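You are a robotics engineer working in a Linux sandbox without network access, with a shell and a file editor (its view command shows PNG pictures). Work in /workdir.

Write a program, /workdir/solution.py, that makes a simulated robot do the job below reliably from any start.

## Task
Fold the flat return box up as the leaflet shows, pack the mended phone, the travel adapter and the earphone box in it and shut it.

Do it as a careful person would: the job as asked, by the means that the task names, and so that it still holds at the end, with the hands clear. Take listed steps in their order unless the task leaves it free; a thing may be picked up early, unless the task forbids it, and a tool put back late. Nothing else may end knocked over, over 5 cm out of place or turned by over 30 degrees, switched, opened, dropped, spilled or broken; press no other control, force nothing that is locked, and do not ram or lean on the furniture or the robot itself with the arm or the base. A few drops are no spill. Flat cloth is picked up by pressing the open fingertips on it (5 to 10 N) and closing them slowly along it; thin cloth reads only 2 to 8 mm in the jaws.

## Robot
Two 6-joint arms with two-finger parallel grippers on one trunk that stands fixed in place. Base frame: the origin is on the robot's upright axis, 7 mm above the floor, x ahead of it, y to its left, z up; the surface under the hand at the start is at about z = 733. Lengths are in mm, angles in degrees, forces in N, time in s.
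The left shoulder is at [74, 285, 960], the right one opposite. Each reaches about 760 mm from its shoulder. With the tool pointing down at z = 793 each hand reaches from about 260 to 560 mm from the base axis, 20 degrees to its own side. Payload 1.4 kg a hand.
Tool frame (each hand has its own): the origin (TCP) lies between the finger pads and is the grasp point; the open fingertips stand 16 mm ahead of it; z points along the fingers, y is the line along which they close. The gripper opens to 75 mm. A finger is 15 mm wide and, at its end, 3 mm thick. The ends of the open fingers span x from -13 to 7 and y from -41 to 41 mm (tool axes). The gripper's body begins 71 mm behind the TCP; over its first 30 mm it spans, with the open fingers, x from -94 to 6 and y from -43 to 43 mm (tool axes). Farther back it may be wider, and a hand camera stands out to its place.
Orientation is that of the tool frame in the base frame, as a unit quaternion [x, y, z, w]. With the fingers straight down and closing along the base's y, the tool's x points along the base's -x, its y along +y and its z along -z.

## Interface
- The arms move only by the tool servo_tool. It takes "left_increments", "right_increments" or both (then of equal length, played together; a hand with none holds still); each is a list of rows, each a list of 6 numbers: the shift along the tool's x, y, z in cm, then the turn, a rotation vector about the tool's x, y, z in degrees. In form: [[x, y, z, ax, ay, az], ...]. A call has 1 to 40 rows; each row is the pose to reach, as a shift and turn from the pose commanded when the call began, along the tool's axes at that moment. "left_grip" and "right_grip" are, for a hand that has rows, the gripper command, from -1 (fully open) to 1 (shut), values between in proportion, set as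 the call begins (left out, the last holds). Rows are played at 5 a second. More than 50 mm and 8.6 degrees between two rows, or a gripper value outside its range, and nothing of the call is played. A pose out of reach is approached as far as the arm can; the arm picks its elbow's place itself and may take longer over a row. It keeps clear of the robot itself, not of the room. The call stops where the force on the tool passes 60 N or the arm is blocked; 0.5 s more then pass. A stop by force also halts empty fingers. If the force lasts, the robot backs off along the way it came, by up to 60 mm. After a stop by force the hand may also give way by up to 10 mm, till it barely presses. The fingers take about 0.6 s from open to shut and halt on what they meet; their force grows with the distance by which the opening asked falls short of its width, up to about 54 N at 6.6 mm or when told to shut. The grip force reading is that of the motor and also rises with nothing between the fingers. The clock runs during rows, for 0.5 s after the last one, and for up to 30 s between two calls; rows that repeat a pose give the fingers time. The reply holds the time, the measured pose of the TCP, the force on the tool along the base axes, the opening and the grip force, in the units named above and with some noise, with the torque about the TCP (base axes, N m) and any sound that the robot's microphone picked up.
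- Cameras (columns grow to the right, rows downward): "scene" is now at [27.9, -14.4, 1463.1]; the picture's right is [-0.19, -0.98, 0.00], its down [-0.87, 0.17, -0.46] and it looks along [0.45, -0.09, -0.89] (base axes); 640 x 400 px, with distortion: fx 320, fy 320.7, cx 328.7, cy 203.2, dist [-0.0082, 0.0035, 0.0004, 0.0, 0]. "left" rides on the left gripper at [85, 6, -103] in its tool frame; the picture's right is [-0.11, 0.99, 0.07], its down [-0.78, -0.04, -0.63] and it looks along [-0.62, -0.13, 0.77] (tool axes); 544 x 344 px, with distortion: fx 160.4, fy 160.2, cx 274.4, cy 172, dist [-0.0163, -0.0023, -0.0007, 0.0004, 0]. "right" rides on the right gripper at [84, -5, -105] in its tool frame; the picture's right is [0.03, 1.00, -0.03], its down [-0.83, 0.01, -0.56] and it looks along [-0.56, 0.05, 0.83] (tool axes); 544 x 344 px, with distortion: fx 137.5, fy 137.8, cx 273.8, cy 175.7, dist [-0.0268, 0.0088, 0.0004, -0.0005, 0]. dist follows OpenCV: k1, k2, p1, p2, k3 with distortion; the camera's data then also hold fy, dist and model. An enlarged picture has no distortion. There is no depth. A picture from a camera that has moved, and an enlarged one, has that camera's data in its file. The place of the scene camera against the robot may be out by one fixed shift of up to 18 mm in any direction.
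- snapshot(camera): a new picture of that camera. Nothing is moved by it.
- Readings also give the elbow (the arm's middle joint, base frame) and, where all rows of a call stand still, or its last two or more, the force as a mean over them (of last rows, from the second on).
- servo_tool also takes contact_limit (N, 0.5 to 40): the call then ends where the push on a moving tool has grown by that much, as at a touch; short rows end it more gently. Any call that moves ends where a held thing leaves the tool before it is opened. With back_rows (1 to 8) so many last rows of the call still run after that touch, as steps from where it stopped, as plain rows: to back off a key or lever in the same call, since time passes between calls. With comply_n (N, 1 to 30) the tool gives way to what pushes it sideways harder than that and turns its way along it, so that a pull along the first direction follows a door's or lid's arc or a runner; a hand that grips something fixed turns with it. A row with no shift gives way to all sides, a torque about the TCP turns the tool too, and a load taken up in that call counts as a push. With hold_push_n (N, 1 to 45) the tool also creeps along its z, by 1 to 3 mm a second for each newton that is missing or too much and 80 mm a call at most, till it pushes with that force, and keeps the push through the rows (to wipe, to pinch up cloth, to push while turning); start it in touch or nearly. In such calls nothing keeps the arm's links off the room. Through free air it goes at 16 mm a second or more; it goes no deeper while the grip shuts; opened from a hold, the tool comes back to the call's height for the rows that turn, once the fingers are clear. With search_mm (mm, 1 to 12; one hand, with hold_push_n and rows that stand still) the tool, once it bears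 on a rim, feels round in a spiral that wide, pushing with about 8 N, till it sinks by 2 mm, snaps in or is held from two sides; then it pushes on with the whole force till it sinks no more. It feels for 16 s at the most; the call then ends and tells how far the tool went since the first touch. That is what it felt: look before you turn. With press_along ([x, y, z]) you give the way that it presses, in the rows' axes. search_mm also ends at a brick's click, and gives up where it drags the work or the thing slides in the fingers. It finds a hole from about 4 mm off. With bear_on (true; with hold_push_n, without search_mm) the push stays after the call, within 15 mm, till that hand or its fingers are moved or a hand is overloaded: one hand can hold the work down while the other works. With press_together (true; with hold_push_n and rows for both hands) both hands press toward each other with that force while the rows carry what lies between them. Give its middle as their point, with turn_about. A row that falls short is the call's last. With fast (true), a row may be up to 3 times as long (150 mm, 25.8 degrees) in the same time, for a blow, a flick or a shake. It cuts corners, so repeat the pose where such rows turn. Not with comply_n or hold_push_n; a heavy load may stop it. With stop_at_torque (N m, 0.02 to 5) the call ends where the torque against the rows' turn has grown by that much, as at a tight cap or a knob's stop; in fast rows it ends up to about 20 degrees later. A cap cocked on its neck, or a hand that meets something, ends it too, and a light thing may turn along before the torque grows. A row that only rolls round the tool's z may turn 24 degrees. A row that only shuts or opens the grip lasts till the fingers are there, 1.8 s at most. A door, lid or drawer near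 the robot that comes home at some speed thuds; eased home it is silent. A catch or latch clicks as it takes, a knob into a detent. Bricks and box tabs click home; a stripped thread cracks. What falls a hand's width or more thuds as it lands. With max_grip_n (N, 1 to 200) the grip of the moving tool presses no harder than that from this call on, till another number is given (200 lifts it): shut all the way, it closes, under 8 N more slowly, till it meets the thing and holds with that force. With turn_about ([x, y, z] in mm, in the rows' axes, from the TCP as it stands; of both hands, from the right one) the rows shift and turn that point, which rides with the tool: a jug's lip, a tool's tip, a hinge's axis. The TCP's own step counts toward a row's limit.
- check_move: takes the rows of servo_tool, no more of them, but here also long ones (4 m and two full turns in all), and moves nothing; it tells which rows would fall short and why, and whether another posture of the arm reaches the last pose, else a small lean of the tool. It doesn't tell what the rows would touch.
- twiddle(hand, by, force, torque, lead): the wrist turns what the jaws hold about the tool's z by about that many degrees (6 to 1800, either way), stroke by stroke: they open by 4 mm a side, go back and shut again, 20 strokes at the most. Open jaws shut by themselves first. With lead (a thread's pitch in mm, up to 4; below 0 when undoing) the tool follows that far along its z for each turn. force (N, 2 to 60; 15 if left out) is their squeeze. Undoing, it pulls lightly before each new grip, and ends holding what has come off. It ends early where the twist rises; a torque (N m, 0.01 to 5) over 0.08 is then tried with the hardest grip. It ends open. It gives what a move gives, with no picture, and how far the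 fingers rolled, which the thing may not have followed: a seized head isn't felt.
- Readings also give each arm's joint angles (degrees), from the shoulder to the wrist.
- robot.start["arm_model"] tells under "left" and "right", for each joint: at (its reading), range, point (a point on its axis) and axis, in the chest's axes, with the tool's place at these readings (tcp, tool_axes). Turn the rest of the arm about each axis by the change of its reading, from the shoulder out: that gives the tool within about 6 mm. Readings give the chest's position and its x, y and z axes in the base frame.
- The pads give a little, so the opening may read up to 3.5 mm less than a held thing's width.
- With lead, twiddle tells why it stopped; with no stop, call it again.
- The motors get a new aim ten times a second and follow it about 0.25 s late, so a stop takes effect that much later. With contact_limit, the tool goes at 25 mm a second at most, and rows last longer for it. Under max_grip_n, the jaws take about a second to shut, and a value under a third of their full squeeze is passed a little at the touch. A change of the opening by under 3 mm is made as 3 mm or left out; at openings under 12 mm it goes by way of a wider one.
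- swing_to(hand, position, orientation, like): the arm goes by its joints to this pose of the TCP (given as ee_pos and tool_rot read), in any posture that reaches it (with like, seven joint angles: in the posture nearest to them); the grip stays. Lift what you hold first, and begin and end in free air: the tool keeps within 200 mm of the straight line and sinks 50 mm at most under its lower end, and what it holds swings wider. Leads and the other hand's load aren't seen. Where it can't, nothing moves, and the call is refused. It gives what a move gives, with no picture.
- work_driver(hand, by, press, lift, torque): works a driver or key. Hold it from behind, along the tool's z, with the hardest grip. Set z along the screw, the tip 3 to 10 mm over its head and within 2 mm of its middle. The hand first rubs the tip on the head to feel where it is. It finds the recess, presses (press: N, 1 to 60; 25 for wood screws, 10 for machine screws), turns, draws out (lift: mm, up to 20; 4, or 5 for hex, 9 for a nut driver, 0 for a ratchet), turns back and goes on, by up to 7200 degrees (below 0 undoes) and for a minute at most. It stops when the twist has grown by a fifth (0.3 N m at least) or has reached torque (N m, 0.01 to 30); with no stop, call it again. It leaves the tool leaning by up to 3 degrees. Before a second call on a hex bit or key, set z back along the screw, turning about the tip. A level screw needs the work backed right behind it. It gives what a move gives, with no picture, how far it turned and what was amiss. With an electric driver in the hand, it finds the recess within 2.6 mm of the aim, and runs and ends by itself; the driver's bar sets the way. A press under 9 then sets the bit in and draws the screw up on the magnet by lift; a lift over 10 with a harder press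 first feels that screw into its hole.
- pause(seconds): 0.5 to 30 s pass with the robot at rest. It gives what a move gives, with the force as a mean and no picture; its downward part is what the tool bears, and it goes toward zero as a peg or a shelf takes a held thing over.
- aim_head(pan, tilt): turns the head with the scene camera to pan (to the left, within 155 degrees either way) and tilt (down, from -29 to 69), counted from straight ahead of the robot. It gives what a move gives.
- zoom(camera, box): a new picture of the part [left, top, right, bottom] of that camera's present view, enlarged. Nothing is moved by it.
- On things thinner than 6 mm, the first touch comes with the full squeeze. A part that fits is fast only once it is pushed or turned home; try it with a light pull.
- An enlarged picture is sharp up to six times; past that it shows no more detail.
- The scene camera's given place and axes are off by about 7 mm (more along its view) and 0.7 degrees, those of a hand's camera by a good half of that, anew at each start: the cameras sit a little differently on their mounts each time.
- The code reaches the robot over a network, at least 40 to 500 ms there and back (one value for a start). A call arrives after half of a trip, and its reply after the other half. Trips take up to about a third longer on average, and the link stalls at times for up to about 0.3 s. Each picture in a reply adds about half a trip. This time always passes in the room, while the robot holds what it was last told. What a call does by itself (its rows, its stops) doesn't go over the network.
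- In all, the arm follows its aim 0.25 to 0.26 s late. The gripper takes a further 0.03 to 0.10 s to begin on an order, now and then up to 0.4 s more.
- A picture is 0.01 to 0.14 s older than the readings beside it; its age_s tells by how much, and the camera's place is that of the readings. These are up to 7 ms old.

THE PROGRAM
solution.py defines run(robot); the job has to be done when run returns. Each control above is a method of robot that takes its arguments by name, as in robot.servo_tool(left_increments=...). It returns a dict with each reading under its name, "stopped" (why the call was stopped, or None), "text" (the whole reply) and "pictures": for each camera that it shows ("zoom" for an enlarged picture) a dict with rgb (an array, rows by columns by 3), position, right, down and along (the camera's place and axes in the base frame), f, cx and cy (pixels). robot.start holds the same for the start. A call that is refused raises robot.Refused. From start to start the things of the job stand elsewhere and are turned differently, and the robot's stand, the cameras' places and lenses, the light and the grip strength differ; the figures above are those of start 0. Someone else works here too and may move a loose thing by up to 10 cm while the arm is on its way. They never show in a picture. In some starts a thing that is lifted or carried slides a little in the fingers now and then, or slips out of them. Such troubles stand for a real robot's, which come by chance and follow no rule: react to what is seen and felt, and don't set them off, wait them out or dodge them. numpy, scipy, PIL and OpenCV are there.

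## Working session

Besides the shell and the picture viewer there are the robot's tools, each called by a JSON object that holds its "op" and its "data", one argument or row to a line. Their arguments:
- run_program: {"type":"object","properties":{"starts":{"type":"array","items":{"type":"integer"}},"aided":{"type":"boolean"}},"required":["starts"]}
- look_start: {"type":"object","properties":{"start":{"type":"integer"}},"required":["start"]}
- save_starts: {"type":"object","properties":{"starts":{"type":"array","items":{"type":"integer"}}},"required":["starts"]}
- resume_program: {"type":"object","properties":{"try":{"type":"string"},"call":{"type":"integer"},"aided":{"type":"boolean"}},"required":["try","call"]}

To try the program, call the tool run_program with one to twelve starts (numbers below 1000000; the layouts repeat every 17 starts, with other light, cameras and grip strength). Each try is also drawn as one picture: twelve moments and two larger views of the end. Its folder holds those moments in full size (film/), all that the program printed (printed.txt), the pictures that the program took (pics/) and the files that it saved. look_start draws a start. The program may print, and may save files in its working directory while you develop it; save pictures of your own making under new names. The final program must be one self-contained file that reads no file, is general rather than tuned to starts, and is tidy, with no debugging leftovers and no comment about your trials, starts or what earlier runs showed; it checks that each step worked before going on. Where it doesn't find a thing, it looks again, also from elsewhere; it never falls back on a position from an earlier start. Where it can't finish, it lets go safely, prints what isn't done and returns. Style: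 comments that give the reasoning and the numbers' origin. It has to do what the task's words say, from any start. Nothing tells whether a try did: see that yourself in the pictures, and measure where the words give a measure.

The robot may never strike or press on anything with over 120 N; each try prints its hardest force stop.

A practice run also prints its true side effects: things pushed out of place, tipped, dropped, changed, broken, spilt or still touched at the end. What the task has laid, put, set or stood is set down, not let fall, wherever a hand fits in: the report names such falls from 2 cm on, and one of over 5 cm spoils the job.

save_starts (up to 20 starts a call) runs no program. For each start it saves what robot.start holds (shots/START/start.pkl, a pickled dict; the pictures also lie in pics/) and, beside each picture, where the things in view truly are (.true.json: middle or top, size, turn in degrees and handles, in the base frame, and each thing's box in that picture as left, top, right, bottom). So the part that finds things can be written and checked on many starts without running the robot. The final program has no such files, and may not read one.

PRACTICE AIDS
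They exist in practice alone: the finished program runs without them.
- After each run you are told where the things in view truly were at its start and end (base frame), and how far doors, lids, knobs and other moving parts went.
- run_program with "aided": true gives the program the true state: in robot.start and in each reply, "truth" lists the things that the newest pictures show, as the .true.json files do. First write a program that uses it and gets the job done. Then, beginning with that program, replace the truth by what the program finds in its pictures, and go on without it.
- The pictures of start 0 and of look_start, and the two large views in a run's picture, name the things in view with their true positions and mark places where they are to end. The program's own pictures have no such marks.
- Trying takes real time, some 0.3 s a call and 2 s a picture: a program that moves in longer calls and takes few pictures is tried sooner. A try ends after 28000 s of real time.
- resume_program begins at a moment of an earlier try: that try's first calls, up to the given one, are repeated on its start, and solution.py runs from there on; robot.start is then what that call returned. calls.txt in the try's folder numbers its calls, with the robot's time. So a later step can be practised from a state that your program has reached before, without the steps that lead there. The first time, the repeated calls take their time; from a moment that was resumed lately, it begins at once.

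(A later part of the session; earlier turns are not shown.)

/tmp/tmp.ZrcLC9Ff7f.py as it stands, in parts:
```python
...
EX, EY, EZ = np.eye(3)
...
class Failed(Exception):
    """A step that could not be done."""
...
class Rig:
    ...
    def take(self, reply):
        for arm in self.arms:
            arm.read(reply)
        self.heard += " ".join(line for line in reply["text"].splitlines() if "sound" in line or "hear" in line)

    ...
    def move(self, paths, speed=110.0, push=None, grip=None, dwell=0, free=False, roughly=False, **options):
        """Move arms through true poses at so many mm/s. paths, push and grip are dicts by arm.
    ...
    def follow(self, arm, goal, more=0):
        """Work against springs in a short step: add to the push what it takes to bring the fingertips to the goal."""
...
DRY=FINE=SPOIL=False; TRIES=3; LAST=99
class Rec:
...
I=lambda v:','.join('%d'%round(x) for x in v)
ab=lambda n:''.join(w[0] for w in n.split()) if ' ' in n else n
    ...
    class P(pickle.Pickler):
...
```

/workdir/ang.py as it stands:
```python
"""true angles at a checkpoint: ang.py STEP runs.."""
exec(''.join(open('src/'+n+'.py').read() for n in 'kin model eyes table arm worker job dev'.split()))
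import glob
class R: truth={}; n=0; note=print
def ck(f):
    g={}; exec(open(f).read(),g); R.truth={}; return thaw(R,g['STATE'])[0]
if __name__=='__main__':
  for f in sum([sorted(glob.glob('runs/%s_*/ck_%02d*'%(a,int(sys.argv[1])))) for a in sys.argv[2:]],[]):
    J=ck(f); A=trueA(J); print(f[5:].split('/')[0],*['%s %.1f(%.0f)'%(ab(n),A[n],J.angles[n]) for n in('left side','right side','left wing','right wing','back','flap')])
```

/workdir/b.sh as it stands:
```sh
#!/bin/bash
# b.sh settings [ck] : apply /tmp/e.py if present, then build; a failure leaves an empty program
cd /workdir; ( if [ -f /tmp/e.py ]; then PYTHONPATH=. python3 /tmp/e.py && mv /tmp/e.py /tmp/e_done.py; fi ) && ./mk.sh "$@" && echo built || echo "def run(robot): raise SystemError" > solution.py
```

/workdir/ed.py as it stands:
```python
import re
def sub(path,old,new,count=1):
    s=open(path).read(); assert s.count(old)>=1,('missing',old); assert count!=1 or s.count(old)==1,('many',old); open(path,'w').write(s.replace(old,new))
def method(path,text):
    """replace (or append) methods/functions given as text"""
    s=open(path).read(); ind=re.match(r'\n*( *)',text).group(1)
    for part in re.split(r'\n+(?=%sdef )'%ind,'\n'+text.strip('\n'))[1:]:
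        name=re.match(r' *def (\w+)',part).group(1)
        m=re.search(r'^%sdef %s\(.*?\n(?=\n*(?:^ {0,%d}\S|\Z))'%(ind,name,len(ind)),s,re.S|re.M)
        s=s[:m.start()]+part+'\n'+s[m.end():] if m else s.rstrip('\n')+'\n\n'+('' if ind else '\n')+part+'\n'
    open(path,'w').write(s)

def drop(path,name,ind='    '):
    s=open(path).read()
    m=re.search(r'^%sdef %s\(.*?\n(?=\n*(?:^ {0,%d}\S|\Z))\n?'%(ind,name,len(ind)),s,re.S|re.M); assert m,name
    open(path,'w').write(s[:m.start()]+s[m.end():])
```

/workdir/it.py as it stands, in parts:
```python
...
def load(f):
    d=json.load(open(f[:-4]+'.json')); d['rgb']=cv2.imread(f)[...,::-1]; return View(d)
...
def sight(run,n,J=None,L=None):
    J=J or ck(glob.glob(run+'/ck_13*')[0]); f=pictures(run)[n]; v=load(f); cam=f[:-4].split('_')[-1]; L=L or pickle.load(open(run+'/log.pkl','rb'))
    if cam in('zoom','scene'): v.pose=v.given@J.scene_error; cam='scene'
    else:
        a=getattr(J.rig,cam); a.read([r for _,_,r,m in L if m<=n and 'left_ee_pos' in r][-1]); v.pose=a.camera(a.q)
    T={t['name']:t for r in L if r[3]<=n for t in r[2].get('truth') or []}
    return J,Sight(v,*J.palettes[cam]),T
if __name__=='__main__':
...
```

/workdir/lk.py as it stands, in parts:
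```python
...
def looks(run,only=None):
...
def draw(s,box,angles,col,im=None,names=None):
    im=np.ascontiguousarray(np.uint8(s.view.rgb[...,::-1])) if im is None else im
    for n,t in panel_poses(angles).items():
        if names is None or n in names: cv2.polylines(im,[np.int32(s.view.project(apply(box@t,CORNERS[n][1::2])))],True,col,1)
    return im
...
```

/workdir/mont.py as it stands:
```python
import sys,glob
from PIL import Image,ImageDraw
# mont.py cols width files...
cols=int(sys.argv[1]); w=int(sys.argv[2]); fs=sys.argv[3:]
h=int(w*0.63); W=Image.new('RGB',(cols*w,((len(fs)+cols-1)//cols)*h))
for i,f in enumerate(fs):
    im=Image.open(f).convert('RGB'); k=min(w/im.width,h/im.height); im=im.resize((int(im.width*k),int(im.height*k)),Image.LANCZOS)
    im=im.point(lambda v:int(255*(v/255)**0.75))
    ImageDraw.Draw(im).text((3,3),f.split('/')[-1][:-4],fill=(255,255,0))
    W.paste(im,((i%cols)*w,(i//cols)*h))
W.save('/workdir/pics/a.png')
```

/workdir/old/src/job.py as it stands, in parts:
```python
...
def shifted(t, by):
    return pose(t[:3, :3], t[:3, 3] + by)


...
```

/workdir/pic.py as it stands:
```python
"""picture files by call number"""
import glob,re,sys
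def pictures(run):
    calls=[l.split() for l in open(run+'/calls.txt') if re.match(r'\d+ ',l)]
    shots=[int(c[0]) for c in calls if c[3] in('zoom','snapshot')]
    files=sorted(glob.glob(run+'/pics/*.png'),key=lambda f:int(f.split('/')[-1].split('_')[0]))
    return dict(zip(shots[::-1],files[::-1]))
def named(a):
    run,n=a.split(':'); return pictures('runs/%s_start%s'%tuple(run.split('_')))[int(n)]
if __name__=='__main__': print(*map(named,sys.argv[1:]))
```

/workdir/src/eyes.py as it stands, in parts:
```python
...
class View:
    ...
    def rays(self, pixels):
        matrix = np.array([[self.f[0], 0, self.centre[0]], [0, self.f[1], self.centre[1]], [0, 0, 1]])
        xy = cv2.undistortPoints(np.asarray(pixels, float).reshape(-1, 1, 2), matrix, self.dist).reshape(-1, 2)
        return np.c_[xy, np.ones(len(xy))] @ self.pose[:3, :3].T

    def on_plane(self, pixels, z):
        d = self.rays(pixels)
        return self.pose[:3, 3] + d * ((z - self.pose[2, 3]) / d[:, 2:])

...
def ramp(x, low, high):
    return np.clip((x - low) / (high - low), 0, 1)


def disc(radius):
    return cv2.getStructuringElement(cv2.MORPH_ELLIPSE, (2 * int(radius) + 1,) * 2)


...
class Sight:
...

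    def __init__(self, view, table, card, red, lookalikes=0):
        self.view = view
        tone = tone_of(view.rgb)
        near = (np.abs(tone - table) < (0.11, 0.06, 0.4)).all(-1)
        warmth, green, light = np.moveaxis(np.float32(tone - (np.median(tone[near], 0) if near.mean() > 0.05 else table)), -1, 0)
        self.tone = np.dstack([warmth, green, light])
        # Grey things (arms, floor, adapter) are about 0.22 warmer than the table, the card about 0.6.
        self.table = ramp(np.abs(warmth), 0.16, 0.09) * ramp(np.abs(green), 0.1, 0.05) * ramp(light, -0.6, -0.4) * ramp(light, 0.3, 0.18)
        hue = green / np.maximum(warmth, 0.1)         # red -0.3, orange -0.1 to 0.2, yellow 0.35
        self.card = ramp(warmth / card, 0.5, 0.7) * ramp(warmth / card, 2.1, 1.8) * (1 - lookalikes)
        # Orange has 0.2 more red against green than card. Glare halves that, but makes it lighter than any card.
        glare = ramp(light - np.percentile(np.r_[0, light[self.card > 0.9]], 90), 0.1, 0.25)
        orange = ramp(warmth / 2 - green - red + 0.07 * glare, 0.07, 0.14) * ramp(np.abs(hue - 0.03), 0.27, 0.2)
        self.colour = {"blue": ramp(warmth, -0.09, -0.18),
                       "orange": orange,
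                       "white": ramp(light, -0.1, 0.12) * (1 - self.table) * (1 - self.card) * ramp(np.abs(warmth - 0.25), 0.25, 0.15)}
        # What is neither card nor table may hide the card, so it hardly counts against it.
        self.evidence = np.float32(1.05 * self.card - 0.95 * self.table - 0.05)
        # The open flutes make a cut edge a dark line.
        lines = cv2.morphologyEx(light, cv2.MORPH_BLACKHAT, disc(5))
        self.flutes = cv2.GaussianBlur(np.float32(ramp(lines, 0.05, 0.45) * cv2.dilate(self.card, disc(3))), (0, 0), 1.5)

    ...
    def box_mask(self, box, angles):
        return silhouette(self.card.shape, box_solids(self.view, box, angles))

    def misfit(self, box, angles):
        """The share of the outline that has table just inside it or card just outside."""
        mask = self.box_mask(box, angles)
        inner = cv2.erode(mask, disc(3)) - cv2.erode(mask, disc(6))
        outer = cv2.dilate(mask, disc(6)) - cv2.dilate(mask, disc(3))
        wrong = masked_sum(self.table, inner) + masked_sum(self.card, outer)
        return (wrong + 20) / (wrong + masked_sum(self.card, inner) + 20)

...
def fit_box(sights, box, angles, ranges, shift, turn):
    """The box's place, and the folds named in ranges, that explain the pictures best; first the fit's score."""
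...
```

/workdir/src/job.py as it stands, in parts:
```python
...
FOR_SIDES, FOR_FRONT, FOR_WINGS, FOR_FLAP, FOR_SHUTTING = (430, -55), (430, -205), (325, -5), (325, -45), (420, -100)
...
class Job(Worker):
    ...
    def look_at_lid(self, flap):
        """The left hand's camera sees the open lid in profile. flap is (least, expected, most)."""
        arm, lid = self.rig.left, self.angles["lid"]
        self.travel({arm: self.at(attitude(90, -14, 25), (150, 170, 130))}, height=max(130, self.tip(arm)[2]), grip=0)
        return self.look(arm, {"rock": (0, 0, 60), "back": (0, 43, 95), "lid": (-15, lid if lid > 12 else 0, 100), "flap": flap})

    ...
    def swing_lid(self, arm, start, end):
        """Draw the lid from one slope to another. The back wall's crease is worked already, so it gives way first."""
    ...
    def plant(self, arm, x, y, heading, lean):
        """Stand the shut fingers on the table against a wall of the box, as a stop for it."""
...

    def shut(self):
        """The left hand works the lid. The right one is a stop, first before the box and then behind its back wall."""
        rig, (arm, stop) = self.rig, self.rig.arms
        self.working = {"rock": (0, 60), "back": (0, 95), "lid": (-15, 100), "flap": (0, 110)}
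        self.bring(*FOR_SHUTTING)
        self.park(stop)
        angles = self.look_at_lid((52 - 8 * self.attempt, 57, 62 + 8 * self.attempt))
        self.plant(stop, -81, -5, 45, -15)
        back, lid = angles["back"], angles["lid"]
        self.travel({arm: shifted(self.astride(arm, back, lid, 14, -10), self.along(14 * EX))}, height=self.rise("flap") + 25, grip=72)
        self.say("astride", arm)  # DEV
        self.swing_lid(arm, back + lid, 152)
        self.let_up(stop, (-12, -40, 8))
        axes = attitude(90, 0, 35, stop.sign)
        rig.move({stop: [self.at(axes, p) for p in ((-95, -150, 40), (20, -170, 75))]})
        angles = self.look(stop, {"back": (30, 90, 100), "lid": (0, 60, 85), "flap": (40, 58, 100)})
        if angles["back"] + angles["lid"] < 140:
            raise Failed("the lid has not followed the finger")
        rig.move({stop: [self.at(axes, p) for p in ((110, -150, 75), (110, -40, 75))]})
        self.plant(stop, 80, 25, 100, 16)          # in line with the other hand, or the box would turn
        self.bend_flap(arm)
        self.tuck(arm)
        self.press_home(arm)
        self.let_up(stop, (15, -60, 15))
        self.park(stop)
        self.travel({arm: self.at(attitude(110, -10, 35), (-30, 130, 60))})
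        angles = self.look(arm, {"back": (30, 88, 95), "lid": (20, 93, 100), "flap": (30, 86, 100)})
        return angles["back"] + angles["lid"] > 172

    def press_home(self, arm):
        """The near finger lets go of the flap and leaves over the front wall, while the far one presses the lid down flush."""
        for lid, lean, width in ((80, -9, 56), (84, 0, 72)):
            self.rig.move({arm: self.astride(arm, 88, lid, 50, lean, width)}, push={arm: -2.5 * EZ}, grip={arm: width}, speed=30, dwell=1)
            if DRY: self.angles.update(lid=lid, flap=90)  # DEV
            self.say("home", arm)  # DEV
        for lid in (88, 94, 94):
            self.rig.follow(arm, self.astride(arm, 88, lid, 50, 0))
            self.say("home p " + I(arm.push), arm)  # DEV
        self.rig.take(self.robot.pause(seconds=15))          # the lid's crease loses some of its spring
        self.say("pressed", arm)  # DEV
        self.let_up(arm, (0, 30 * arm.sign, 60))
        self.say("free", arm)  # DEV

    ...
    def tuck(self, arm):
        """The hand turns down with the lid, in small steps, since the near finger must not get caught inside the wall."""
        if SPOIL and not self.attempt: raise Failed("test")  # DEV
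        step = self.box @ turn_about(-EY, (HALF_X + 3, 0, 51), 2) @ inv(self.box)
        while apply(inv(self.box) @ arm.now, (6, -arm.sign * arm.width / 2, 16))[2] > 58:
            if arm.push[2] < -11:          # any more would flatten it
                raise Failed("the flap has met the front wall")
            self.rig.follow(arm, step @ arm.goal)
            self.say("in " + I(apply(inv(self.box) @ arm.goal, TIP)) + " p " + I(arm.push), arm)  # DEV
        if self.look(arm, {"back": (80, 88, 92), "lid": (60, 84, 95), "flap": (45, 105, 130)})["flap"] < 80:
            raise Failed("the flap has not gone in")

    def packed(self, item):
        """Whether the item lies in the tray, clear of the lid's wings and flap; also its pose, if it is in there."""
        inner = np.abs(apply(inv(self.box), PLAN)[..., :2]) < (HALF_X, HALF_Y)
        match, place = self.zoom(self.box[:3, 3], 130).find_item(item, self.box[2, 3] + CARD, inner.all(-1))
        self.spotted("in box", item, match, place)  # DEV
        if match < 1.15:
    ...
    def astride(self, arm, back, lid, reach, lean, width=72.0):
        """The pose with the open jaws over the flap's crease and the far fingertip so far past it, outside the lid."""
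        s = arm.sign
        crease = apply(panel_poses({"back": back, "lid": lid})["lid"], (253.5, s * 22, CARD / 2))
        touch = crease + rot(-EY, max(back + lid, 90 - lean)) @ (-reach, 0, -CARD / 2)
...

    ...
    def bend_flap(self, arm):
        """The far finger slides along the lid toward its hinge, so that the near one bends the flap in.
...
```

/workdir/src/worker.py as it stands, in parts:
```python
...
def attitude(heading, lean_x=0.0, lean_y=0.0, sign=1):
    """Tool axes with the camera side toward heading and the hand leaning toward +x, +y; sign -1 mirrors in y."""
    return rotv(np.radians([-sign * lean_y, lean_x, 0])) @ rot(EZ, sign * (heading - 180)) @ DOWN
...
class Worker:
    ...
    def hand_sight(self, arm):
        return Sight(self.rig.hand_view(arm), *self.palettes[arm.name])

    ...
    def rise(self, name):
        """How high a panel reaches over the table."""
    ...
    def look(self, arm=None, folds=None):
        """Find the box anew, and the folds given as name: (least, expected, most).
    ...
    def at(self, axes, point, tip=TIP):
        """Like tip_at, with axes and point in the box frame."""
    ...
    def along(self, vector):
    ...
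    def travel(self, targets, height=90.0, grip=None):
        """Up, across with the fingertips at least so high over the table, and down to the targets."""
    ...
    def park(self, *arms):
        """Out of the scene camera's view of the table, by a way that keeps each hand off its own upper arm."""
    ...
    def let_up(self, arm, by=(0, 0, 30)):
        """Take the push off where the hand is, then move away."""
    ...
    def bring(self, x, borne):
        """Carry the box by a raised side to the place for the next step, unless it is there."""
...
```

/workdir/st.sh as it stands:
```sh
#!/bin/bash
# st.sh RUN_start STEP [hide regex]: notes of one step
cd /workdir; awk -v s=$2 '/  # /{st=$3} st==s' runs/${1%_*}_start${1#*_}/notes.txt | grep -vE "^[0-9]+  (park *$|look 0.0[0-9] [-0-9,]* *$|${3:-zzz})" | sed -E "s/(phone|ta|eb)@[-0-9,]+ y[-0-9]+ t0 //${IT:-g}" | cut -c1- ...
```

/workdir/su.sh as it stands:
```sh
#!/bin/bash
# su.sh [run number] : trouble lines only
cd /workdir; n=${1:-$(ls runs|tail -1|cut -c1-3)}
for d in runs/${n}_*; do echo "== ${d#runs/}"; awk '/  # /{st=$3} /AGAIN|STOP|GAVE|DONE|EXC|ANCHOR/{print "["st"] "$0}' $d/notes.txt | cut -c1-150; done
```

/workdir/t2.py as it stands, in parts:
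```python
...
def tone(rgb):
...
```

```bash
cd /workdir && ./su.sh 112; ./st.sh 112_73 7 | head -50
```

```text
== 112_start73
[16] 479 AGAIN shut it did not hold
[16] 538 AGAIN shut the lid has not followed the finger
[16] 574 AGAIN shut the lid has not followed the finger
[16] 574 GAVE UP 16 shutting the lid
144  # 7 front_up 425,-6,-1
146  park BOX -3,0,1 
150  pinch r -2,-91,27 F 1,0,2 w2 BOX -3,-2,1 
151  brought r -1,-93,27 F 1,0,-1 w2 BOX -3,-2,1 
155  park BOX -2,-3,1 
156  look 0.01 1,0,-1 ls 94/91 rs 91/92
159  hold r -35,36,-6 F 1,-3,28 BOX -1,4,1 
164  open l -179,56,0 F -3,1,10 w14 BOX 8,0,0 
165  bear l -176,57,1 F -11,1,8 w14 BOX 8,0,0 
166  lift l -168,62,5 F -9,0,-2 w13 BOX 11,-2,-2 
168  bitten l -173,62,3 F 1,0,-1 BOX 11,-1,-2 
171  open l -169,60,0 F -4,2,11 w14 BOX 16,-2,-2 
172  bear l -165,62,1 F -12,3,11 w14 BOX 16,-2,-2 
173  lift l -157,68,5 F -9,2,-2 w13 BOX 19,-3,-5 
174  lift l -106,61,82 F -3,-1,-1 w14 front=45 top=10 inner=10 BOX 29,-4,-6 
176  let go l -134,63,91 F 2,-1,0 w14 front=18 top=0 inner=0 BOX 29,-4,-6 
178 LOOK! 0.13 -9,-3,0 front 11/18 top 26/0
179 LOOK! 0.02 1,-3,0 front 8/18 top 17/0
183  hold r 19,-39,-5 F 1,-4,28 BOX -5,5,1 
186  front up l -93,57,85 F -3,1,-1 front=71 top=7 inner=6 ls=90 
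187  roll l -98,57,84 F -2,1,-1 w30 front=78 
188  roll l -98,58,83 F -2,2,0 w64 front=88 
189  roll l -76,60,79 F -4,1,2 w64 front=91 top=17 inner=13 BOX 5,4,-2 
190  roll l -59,59,64 F -5,1,4 w64 top=46 BOX 5,4,-2 
191  roll l -52,58,46 F -1,0,3 w61 top=77 BOX 5,4,-2 
192  roll l -47,58,37 F -1,0,3 w50 top=94 BOX 5,4,-2 
193  roll l -48,58,31 F -2,1,6 w43 front=88 top=98 inner=21 BOX 5,4,-2 
195  roll l -50,58,24 F -4,0,8 w31 front=90 inner=39 BOX 5,4,-2 
196  roll l -56,60,10 F -1,1,20 w25 inner=58 BOX 5,4,-2 
197  squeeze l -74,65,13 F -6,3,4 w9 top=75 inner=105 BOX -6,16,1 
202  press r -70,-57,39 F 2,0,32 BOX 3,14,1 
203  loose l -67,63,11 F 0,0,1 w15 top=93 inner=86 BOX 2,12,0 heard: click, click
204  pressed r -69,-58,60 F -1,0,-2 BOX -1,9,0 
207  off l -68,65,114 F 0,0,0 w70 BOX -1,9,0 
209  park BOX -1,9,0 
210  look 0.01 -1,0,0 ls 90/90 rs 90/90 front 89/89 top 92/93 inner 85/86
```

```bash
cd /workdir && ./st.sh 112_73 16 " (in|home|bend) " | cut -c1-150 | head -70; for s in 8 11 12; do ./st.sh 112_73 $s | cut -c1-110; done
```

```text
405  # 16 shut 432,-9,0
408 LOOK! 0.01 1,0,0 rock 0/0 back 35/42 lid 10/0 flap 53/58
415  stop r -89,-7,-4 F -2,1,14 
416  astride l 183,15,105 F -1,0,0 w72 BOX -3,0,0 
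417  swing l -52,17,120 F -1,0,2 w72 back=90 lid=58 lbe=90 BOX -6,0,1 
421  look 0.01 0,0,0 back 92/90 lid 59/59 flap 59/54
429  stop r 79,21,1 F -2,-1,12 flap=54 rbe=90 BOX -14,2,-4 
432  look 0.01 1,0,0 back 92/90 lid 64/65 flap 59/58
432  bend -35,11,103 near 13,19 p 0,0,-2 l -42,16,97 F 2,0,1 w56 lid=65 flap=58 
437  look 0.03 1,0,0 back 92/90 lid 64/65 flap 69/68
437  bend -41,15,98 near 11,26 p 1,-1,-1 l -44,19,94 F 0,-1,0 w56 flap=68 
442 LOOK! 0.02 1,0,-1 back 92/90 lid 63/64 flap 45/82
442  bend -33,19,94 near 3,26 p 2,0,0 l -36,19,93 F -4,0,1 w56 flap=82 
447  look 0.02 1,0,0 back 92/90 lid 60/63 flap 103/95
447  bend -30,18,92 near -5,31 p 3,-1,0 l -29,20,91 F -3,1,2 w56 flap=95 
448  in -31,18,89 p 3,-1,0 l -31,19,88 F -1,0,2 w56 
449  in -32,18,85 p 3,-1,0 l -33,18,85 F 0,1,1 w56 
450  in -34,18,81 p 3,-1,0 l -33,19,81 F -1,-1,0 w56 lid=69 
451  in -35,18,77 p 3,-1,0 l -34,19,78 F 0,0,0 w56 
452  in -36,18,73 p 3,-1,0 l -35,19,74 F -1,0,0 w56 lid=73 
455  in -36,18,69 p 6,-4,-3 l -33,18,75 F -3,1,1 w56 flap=103 
458  in -37,18,65 p 6,-5,-5 l -34,16,69 F -3,3,2 w56 lid=75 flap=105 
460 LOOK! 0.08 1,0,-1 back 92/90 lid 60/75 flap 98/105
461  home l -37,17,68 F -1,1,3 w56 flap=96 BOX -3,0,1 
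462  home l -44,19,65 F -1,0,2 w72 back=87 lid=84 flap=92 BOX -10,1,1 
465  home p 0,0,0 l -50,22,56 F -1,0,1 w72 lid=91 flap=88 BOX -14,4,1 
468  home p 1,0,0 l -46,17,53 F -1,-1,0 w72 lid=94 flap=86 BOX -10,2,2 
469  home p 1,0,0 l -46,17,53 F 0,0,0 w72 BOX -10,2,2 
470  pressed l -46,17,53 F -1,0,1 w72 BOX -9,2,2 
471  free l -47,47,111 F 0,-1,-1 w72 BOX -9,1,2 
473  park BOX -9,1,2 
476 LOOK! 0.15 1,1,0 back 89/88 lid 36/94 flap 30/86
477 LOOK! 0.13 0,1,-1 back 89/88 lid 35/94 flap 36/86
478 LOOK! 0.13 1,1,-1 back 91/88 lid 32/94 flap 36/86
479 LOOK! 0.05 0,2,0 lw 0/95 rw 115/93 back 89/88 lid 34/94 flap 35/86
479 AGAIN shut it did not hold
485  pinch r -32,-83,44 F 1,-1,12 w18 BOX 11,-1,0 
486  brought r -28,-83,48 F -1,-1,4 BOX -11,-102,3 
490  park BOX -11,-91,3 
491 LOOK! 0.63 -1,71,-1 ls 100/90 rs 5/92
492  look 0.05 -2,0,-1 ls 91/90 rs 93/92
496  pinch r -32,-86,44 F -1,-2,14 w7 BOX 13,1,2 
497  brought r -32,-85,45 F -1,1,3 w2 BOX 14,5,1 
501  park BOX 13,15,-1 
502 LOOK! 0.26 -7,1,0 ls 92/90 rs 90/91
503 LOOK! 0.11 -6,1,0 ls 93/90 rs 91/91
503  park BOX 6,-1,0 
507  pinch r -32,-83,43 F 0,-1,12 w18 BOX 17,-2,0 
508  brought r -32,-82,44 F 1,-1,5 w7 BOX 18,5,1 
512  park BOX 19,17,1 
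513 LOOK! 0.25 -5,-2,0 ls 89/90 rs 96/92
514 LOOK! 0.08 -4,-2,-1 ls 90/90 rs 95/92
514  park BOX 4,2,1 
517 LOOK! 0.09 0,-1,-1 rock 0/0 back 92/88 lid 33/95 flap 45/84
524  stop r -91,-8,-4 F -3,-2,18 
525  astride l -19,16,145 F 0,0,1 w72 
526  swing l -64,22,112 F -2,0,0 w72 
530 LOOK! 0.07 1,-2,-1 back 90/88 lid 36/95 flap 40/84
530 AT shut:1478
537 LOOK! 0.06 0,-2,-1 rock 1/0 back 88/88 lid 37/95 flap 0/84
538 AGAIN shut the lid has not followed the finger
542  pinch r -34,-86,45 F -1,-1,11 w2 BOX 10,2,1 
543  brought r -33,-86,45 F 0,1,5 w2 BOX 14,4,0 
547  park BOX 13,13,-1 
548  look 0.12 -1,1,0 ls 94/90 rs 91/91
551 LOOK! 0.10 0,1,0 rock 1/0 back 89/88 lid 36/95 flap 36/84
558  stop r -92,-8,-5 F -1,-1,15 
559  astride l -21,14,145 F 0,0,1 w72 
560  swing l -65,22,109 F -2,1,0 w72 
564 LOOK! 0.17 -1,1,0 back 88/88 lid 38/95 flap 100/84
210  # 8 back_up 465,2,-5
214  pinch r -1,-92,27 F 1,1,2 w2 BOX 0,-3,0 
215  brought r -1,-93,27 F 1,-1,5 w2 BOX 2,-5,0 
219  park BOX 3,-5,0 
220  look 0.01 0,1,0 ls 90/90 rs 91/91
223  hold r 167,-25,-8 F 2,-2,26 BOX -1,3,1 
226  at front l -73,45,40 F -9,3,6 
227  rock l 102,47,145 F -1,0,7 rbe=90 rock=88 BOX 1,3,-1 
231  rocked l 40,190,138 F -2,1,0 lbe=87 rock=42 BOX -1,3,-1 
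233  look 0.01 0,0,0 rock 43/42
281  # 11 stand_tray 335,-1,-1
283  park BOX -3,-1,1 
285  righted l 21,1,4 F -1,1,5 back=39 rock=0 BOX 2,-11,2 
289 LOOK! 0.01 1,1,0 rock 0/0 back 30/39 lid 10/-0 flap -0/0
289  # 12 flap_in 338,-11,0
292  hold r -18,-18,-2 F 2,-3,25 BOX 3,5,0 
294  behind flap l 231,16,109 F 2,-1,1 w64 
295  lid up l 113,20,172 F 3,-2,1 w64 back=67 lid=4 BOX -3,1,0 
297  pinch l 117,18,185 F 2,1,0 w2 lid=7 flap=22 BOX -3,1,0 
298  flap l 213,22,107 F -3,-1,0 w2 back=33 lid=2 flap=106 BOX -3,1,0 
301  flap free l 190,29,194 F 0,1,-2 w40 back=42 flap=58 BOX -3,1,0 
304 LOOK! 0.01 -3,1,0 rock 2/0 back 30/42 lid 15/0 flap 47/58
```

```bash
cd /workdir && cat lk.py | head -30; python3 mont.py 2 560 $(python3 pic.py 112_73:475 112_73:476 112_73:459 112_73:460)
```

```text
"""re-run looks offline: looks(run) yields (record, sights)"""
from t3 import *
def looks(run,only=None):
    from pic import pictures
    P=pictures(run)
    for r in pickle.load(open(run+'/looks.pkl','rb')):
        if only and r['n'] not in only: continue
        S=[]
        for k,(given,pose_) in enumerate(r['views']):
            f=P[r['n']] if k==0 else P[max(n for n in P if n<r['n'] and 'zoom' not in P[n])]
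            v=load(f); v.pose=pose_; name=f[:-4].split('_')[-1]
            S.append(Sight(v,*r['pal']['scene' if name=='zoom' else name]))
        yield r,S
def draw(s,box,angles,col,im=None,names=None):
    im=np.ascontiguousarray(np.uint8(s.view.rgb[...,::-1])) if im is None else im
    for n,t in panel_poses(angles).items():
        if names is None or n in names: cv2.polylines(im,[np.int32(s.view.project(apply(box@t,CORNERS[n][1::2])))],True,col,1)
    return im
if __name__=='__main__':
    for r,S in looks(sys.argv[1],[int(sys.argv[2])]):
        if r['n']==int(sys.argv[2]):
            ims=[draw(s,r['box'],r['angles'],(0,0,255),names=r['folds'] or None) for s in S]
            cv2.imwrite('pics/a.png',np.hstack([cv2.resize(m,None,fx=344/m.shape[0],fy=344/m.shape[0],interpolation=cv2.INTER_AREA) for m in ims]))
            for n in sys.argv[3:]:
                for s in S: print([round(float(s.box_score(r['box'],{**r['angles'],n:a},list(r['folds']))),2) for a in range(-15,106,15)])
```

View /workdir/pics/a.png

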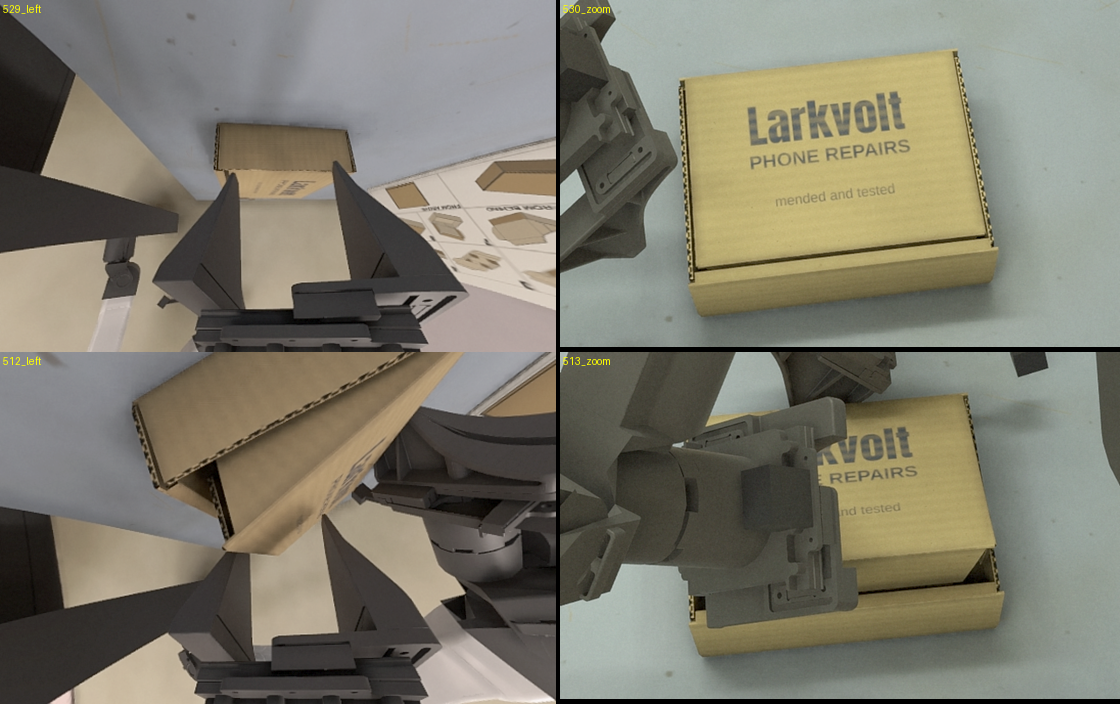

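```bash
cd /workdir; cat lk3.py; cat > bg.py <<'E'
from lk import *
from ang import ck
seen=set()
for run in sorted(glob.glob('runs/*'))[::-1]:
    st=run.split('start')[1]
    if st in seen or not glob.glob(run+'/ck_1[2-6]*'): continue
    try: J=ck(sorted(glob.glob(run+'/ck_1[2-6]*'))[0]); L=[r['n'] for r in pickle.load(open(run+'/looks.pkl','rb')) if 'flap' in r['folds'] and 'rock' in r['folds'] and len(r['views'])>1]
    except Exception as e: continue
    if not L: continue
    seen.add(st)
    for r,S in looks(run,L[:1]):
        s=S[1]; v=s.view; m=s.box_mask(r['T'],r['A']); px=np.mgrid[:v.size[1],:v.size[0]][::-1].reshape(2,-1).T; P=v.on_plane(px,r['box'][2,3]).reshape(*m.shape,3); down=v.rays(px)[:,2].reshape(m.shape)<0
        floor=down&(P[...,0]<200)&(cv2.dilate(m,disc(8))==0)&(s.tone[...,2]>-0.45); c=r['pal']['left'][1]
        card=(cv2.erode(m,disc(3))>0)&(s.card>.5)
        f=lambda k:' '.join(','.join('%.2f'%x for x in np.percentile(s.tone[k][:,i]/(c,1,1)[i],q)) for i,q in enumerate(((10,50,90),[50],[50])))
        print(st,'c%.2f'%c,'floor',f(floor),'card%.2f'%s.card[floor].mean(),'| card',f(card)); break
E
python3 bg.py
```

```text
"""lk3.py 'filter on folds' runs.. : refit stored looks with the present source"""
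from it import *
from multiprocessing import Pool
cv2.setNumThreads(1)
def one(a):
    run,r=a; P=pictures(run); S=[]
    for k,(given,p) in enumerate(r['views']):
        f=P[r['n']] if k==0 else P[max(n for n in P if n<r['n'] and 'zoom' not in P[n])]; v=load(f); v.pose=p; name=f[:-4].split('_')[-1]
        S.append(Sight(v,*r['pal']['scene' if name=='zoom' else name]))
    _,box,A=fit_box(S,r['box0'],r['guess'],{n:f[::2] for n,f in r['folds'].items()},20,8)
    return [(ab(n),run[5:].replace('start','')+':%d'%r['n'],A[n],r['angles'][n],r['A'][n]) for n in r['folds'] if n in r['A']]
W=[(run,r) for a in sys.argv[2:] for run in sorted(glob.glob(f'runs/{a}_*')) for r in pickle.load(open(run+'/looks.pkl','rb')) if r['folds'] and gap(r['box0'],r['box'])[0]<18 and eval(sys.argv[1],dict(f=' '.join(r['folds'])))]
E=sum(Pool(2).map(one,W),[])
for n in sorted({e[0] for e in E}):
    a=np.array([e[2:] for e in E if e[0]==n]); d=np.abs(a[:,:2]-a[:,2:]); print(n,len(a),'new/old >10:',*(d>10).sum(0),'med',*np.round(np.median(d,0),1),*['%s %.0f/%.0f'%(e[1],e[2],e[4]) for e in E if e[0]==n and abs(e[2]-e[4])>12][:4])
73 c0.54 floor 0.49,0.62,0.69 0.06 0.15 card0.55 | card 0.98,1.05,1.26 0.08 -0.39
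77 c0.65 floor 0.42,0.51,0.54 0.03 -0.14 card0.08 | card 0.96,1.04,1.28 0.02 -0.56
72 c0.70 floor 0.34,0.39,0.49 0.04 0.06 card0.02 | card 0.97,1.04,1.27 0.07 -0.35
71 c0.72 floor 0.44,0.47,0.55 0.02 0.04 card0.06 | card 0.98,1.05,1.29 0.09 -0.60
70 c0.63 floor 0.44,0.46,0.54 0.08 0.23 card0.04 | card 0.99,1.07,1.28 0.09 -0.56
68 c0.63 floor 0.32,0.34,0.41 -0.02 0.04 card0.00 | card 0.97,1.06,1.30 0.10 -0.65
57 c0.51 floor 0.47,0.51,0.55 -0.02 0.04 card0.09 | card 0.95,1.07,1.26 0.08 -0.56
59 c0.68 floor 0.30,0.35,0.42 0.05 0.06 card0.02 | card 0.92,1.07,1.30 0.10 -0.52
61 c0.61 floor 0.36,0.37,0.44 0.03 0.07 card0.01 | card 0.96,1.01,1.21 0.00 -0.36
58 c0.61 floor 0.38,0.41,0.46 0.02 -0.01 card0.00 | card 0.98,1.05,1.30 0.09 -0.66
52 c0.65 floor 0.31,0.36,0.54 -0.03 -0.01 card0.08 | card 0.98,1.06,1.27 0.00 -0.56
66 c0.66 floor 0.40,0.42,0.46 0.04 0.18 card0.00 | card 0.97,1.06,1.28 0.11 -0.44
39 c0.62 floor 0.34,0.41,0.55 -0.00 0.14 card0.10 | card 0.94,1.01,1.25 0.13 -0.41
35 c0.65 floor 0.48,0.54,0.63 0.07 0.05 card0.29 | card 0.97,1.03,1.27 0.10 -0.47
34 c0.66 floor 0.37,0.42,0.50 -0.01 0.23 card0.03 | card 0.96,1.03,1.27 0.06 -0.41
27 c0.61 floor 0.39,0.44,0.56 0.03 0.19 card0.09 | card 0.96,1.02,1.26 0.06 -0.32
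21 c0.60 floor 0.43,0.45,0.52 0.00 0.24 card0.03 | card 0.99,1.04,1.26 0.02 -0.46Traceback (most recent call last):
  File "/workdir/bg.py", line 11, in <module>
    for r,S in looks(run,L[:1]):
               ~~~~~^^^^^^^^^^^
  File "/workdir/lk.py", line 12, in looks
    S.append(Sight(v,*r['pal']['scene' if name=='zoom' else name]))
             ~~~~~^^^^^^^^^^^^^^^^^^^^^^^^^^^^^^^^^^^^^^^^^^^^^^^^
TypeError: Sight.__init__() missing 1 required positional argument: 'red'
```

```bash
cd /workdir && cat > /tmp/e.py <<'E'
from ed import *
sub('src/eyes.py','''* (1 - lookalikes)
''','''* (1 - lookalikes)
        # Half the card's warmth is right for its blurred rim, but a beige floor has up to 0.7 of it too.
        self.card *= cv2.dilate(ramp(warmth / card, 0.73, 0.85), disc(2))
''')
E
./b.sh ""; time python3 lk3.py "'lid' in f" 112 110 | cut -c1-260
```

```text
built
back 69 new/old >10: 0 1 med 1.4 1.5
flap 69 new/old >10: 22 22 med 5.7 5.6 112_73:421 66/54 112_73:476 65/86 112_73:477 66/86 112_73:478 65/86
lid 69 new/old >10: 13 21 med 1.4 2.1 112_73:304 14/0 112_73:517 35/95 112_73:530 36/95 112_73:537 37/95
lw 1 new/old >10: 0 1 med 1.0 94.9
rock 22 new/old >10: 0 0 med 0.0 0.0
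rw 1 new/old >10: 0 1 med 0.5 22.0
real	1m28.231s
user	2m48.993s
sys	0m1.211s
```

```bash
cd /workdir && cat > lv.py <<'E'
"""lv.py run:n ... : refit a stored look, draw fit (red) and truth (green) over picture and classes"""
from it import *
from lk import looks,draw
rows=[]
for a in sys.argv[1:]:
    run,n=a.split(':'); run='runs/%s_start%s'%tuple(run.split('_'))
    for r,S in looks(run,[int(n)]):
        _,box,A=fit_box(S,r['box0'],r['guess'],{n:f[::2] for n,f in r['folds'].items()},20,8)
        print(a,'%.2f'%S[0].misfit(box,A),*['%s %.0f/%.0f'%(ab(n),A[n],r['A'].get(n,0)) for n in r['folds']])
        ims=[]
        for s in S:
            ims+=[draw(s,box,A,(0,0,255),names=r['folds'] or None),np.uint8(255*np.dstack([s.table,s.card,s.flutes]))]
        rows.append(cv2.resize(np.hstack([cv2.resize(m,None,fx=344/m.shape[0],fy=344/m.shape[0],interpolation=cv2.INTER_AREA)[:344] for m in ims]),(1400,250),interpolation=cv2.INTER_AREA))
cv2.imwrite('pics/a.png',np.vstack(rows))
E
python3 lv.py 112_73:476 112_73:517 112_73:304 112_73:460
```

```text
112_73:476 0.01 back 89/88 lid 90/94 flap 65/86
112_73:517 0.08 rock 0/0 back 90/88 lid 35/95 flap 47/84
112_73:304 0.01 rock 0/0 back 32/42 lid 14/0 flap 50/58
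112_73:460 0.01 back 92/90 lid 74/75 flap 114/105
```

View /workdir/pics/a.png

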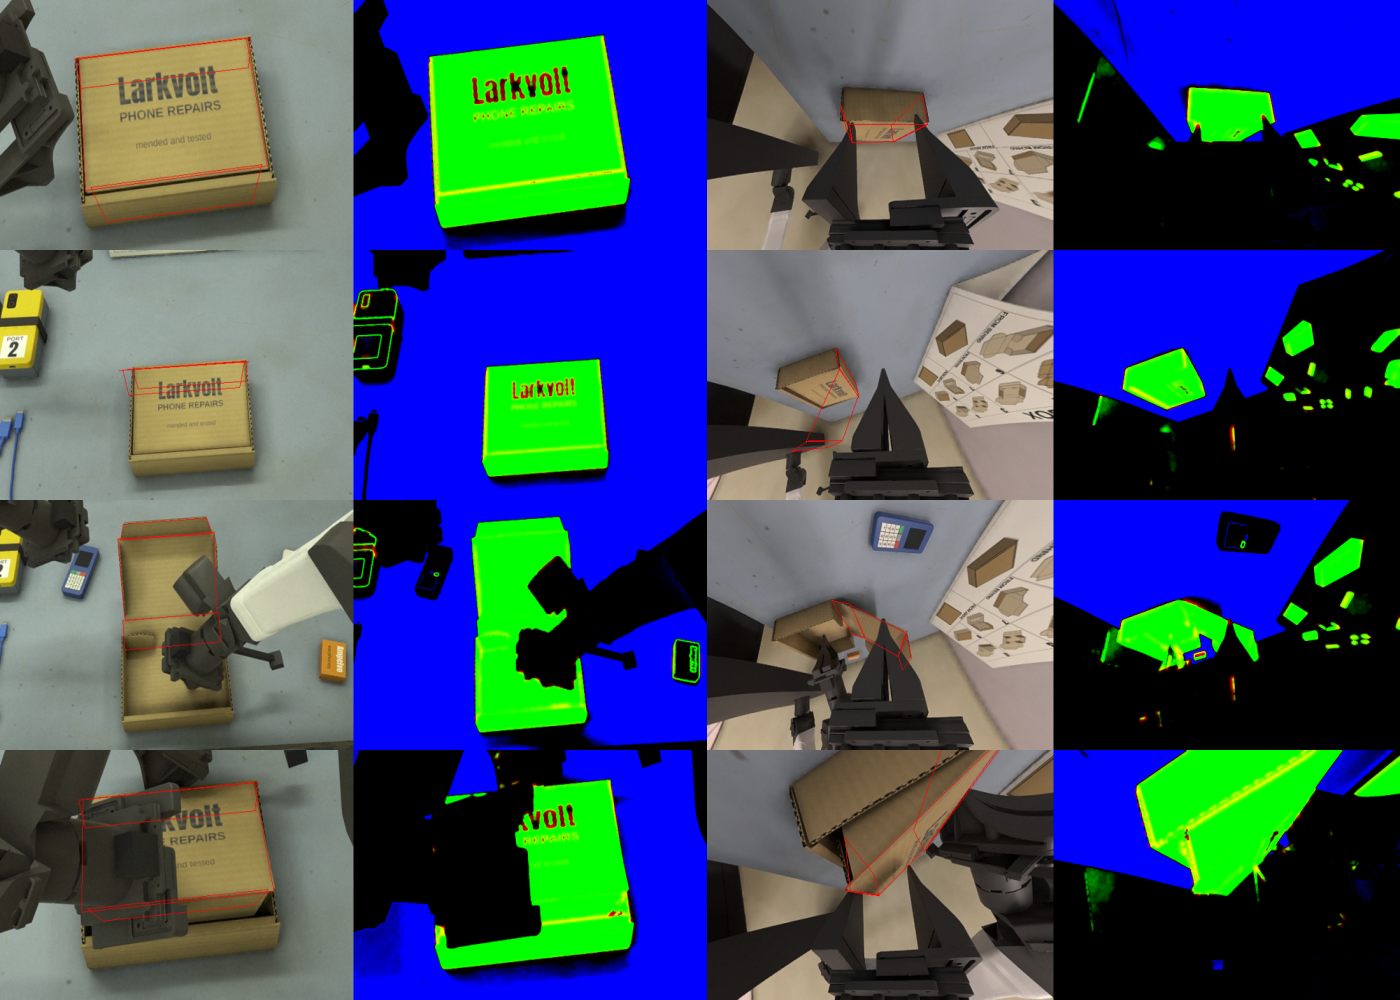

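```bash
cd /workdir && cat > /tmp/e.py <<'E'
from ed import *
sub('src/eyes.py','''        self.evidence = np.float32(1.05 * self.card - 0.95 * self.table - 0.05)
''','''        # But from a hand only dark fingers hide it: what is light there is floor, wall or leaflet.
        behind = 0.3 * from_hand * ramp(light, -0.4, -0.2) * (1 - self.card)
        self.evidence = np.float32(1.05 * self.card - 0.95 * np.maximum(self.table, behind) - 0.05)
''')
sub('src/eyes.py','red, lookalikes=0):','red, lookalikes=0, from_hand=False):')
sub('src/worker.py','*self.palettes[arm.name])','*self.palettes[arm.name], from_hand=True)')
p='src/job.py'
method(p,'''    def shut(self):
        """The left hand works the lid. The right one is a stop, first before the box and then behind its back wall."""
        arm, stop = self.rig.arms
        self.working = {"rock": (0, 60), "back": (0, 95), "lid": (-15, 100), "flap": (0, 110)}
        if self.angles["back"] + self.angles["lid"] > 165:          # the flap is inside the wall already
            self.travel({arm: self.astride(arm, 88, 75, 50, 0)}, grip=72)
            self.press_home(arm)
        else:
            self.bring(*FOR_SHUTTING)
            self.lower_lid(arm, stop)
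            self.plant(stop, 80, 25, 100, 16)          # in line with the other hand, or the box would turn
            self.bend_flap(arm)
            self.tuck(arm)
            self.press_home(arm)
            self.let_up(stop, (15, -60, 15))
        self.park(stop)
        self.travel({arm: self.at(attitude(110, -10, 35), (-30, 130, 60))})
        angles = self.look(arm, {"back": (30, 88, 95), "lid": (20, 93, 100), "flap": (30, 86, 100)})
        return angles["back"] + angles["lid"] > 172
''')
method(p,'''    def lower_lid(self, arm, stop):
        """Swing the lid over until its flap hangs above the front wall; the stop then goes round the box."""
        rig = self.rig
        self.park(stop)
        angles = self.look_at_lid((52 - 8 * self.attempt, 57, 62 + 8 * self.attempt))
        self.plant(stop, -81, -5, 45, -15)
        back, lid = angles["back"], angles["lid"]
        self.travel({arm: shifted(self.astride(arm, back, lid, 14, -10), self.along(14 * EX))}, height=self.rise("flap") + 25, grip=72)
        self.say("astride", arm)  # DEV
        self.swing_lid(arm, back + lid, 152)
        self.let_up(stop, (-12, -40, 8))
        axes = attitude(90, 0, 35, stop.sign)
        rig.move({stop: [self.at(axes, p) for p in ((-95, -150, 40), (20, -170, 75))]})
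        angles = self.look(stop, {"back": (30, 90, 100), "lid": (0, 60, 85), "flap": (40, 58, 100)})
        if angles["back"] + angles["lid"] < 140:
            raise Failed("the lid has not followed the finger")
        rig.move({stop: [self.at(axes, p) for p in ((110, -150, 75), (110, -40, 75))]})
''')
method(p,'''    def press_home(self, arm):
        """The far finger presses the lid down flush."""
        for lid in (88, 94, 94):
            self.rig.follow(arm, self.astride(arm, 88, lid, 50, 0))
            self.say("home p " + I(arm.push), arm)  # DEV
        self.rig.take(self.robot.pause(seconds=15))          # the lid's crease loses some of its spring
        self.say("pressed", arm)  # DEV
        self.let_up(arm, (0, 30 * arm.sign, 60))
        self.say("free", arm)  # DEV
''')
sub(p,'''            raise Failed("the flap has not gone in")
''','''            raise Failed("the flap has not gone in")
        # The near finger lets go of the flap and leaves over the front wall.
        for lid, lean, width in ((80, -9, 56), (84, 0, 72)):
            self.rig.move({arm: self.astride(arm, 88, lid, 50, lean, width)}, push={arm: -2.5 * EZ}, grip={arm: width}, speed=30, dwell=1)
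            if DRY: self.angles.update(lid=lid, flap=90)  # DEV
            self.say("home", arm)  # DEV
''')
E
sed -i "s/\*r\['pal'\]\['scene' if name=='zoom' else name\])/*r['pal']['scene' if name=='zoom' else name],from_hand=name!='zoom')/" lk.py lk3.py; sed -i "s/Sight(v,\*J.palettes\[cam\])/Sight(v,*J.palettes[cam],from_hand=cam!='scene')/" it.py
./b.sh ""; time python3 lk3.py "1" 112 110 | cut -c1-200
```

```text
built
back 69 new/old >10: 0 1 med 1.3 1.5
flap 69 new/old >10: 24 22 med 5.4 5.6 112_73:476 65/86 112_73:477 67/86 112_73:478 65/86 112_73:479 65/86
front 11 new/old >10: 0 0 med 1.5 0.6
inner 6 new/old >10: 0 0 med 3.0 2.9
lbe 13 new/old >10: 0 0 med 1.0 1.0
lfe 13 new/old >10: 1 0 med 0.9 1.0 110_73:123 -34/0
lid 69 new/old >10: 13 21 med 1.4 2.1 112_73:304 13/0 112_73:517 36/95 112_73:530 36/95 112_73:537 37/95
ls 49 new/old >10: 0 0 med 0.7 0.7
lw 13 new/old >10: 0 1 med 1.9 1.9
rbe 10 new/old >10: 0 0 med 0.5 0.6
rfe 10 new/old >10: 0 1 med 0.5 0.7
rock 52 new/old >10: 0 6 med 0.1 0.3
rs 46 new/old >10: 0 0 med 0.3 0.3
rw 13 new/old >10: 0 1 med 1.3 1.3
top 11 new/old >10: 1 1 med 3.2 2.5 110_77:178 23/10
real	2m49.781s
user	5m22.290s
sys	0m2.648s
```

```bash
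cd /workdir; cat > /tmp/e.py <<'E'
from ed import *
sub('src/job.py','''        angles = self.look(arm, {"back": (30, 88, 95), "lid": (20, 93, 100), "flap": (30, 86, 100)})
''','''        self.angles["flap"] = 86          # out of sight if all is well
        angles = self.look(arm, {"back": (30, 88, 95), "lid": (20, 93, 100)})
''')
E
./b.sh ""; python3 dry.py "[16]" 0 2>&1 | tail -3 | cut -c1-200; grep -c STATE= solution.py
```

```text
built
  16 in -27,18,75 p 2,0,-3 box 2
  16 in -28,18,71 p 2,0,-3 box 2
  16 in -28,18,68 p 2,0,-3 box 2
1
```

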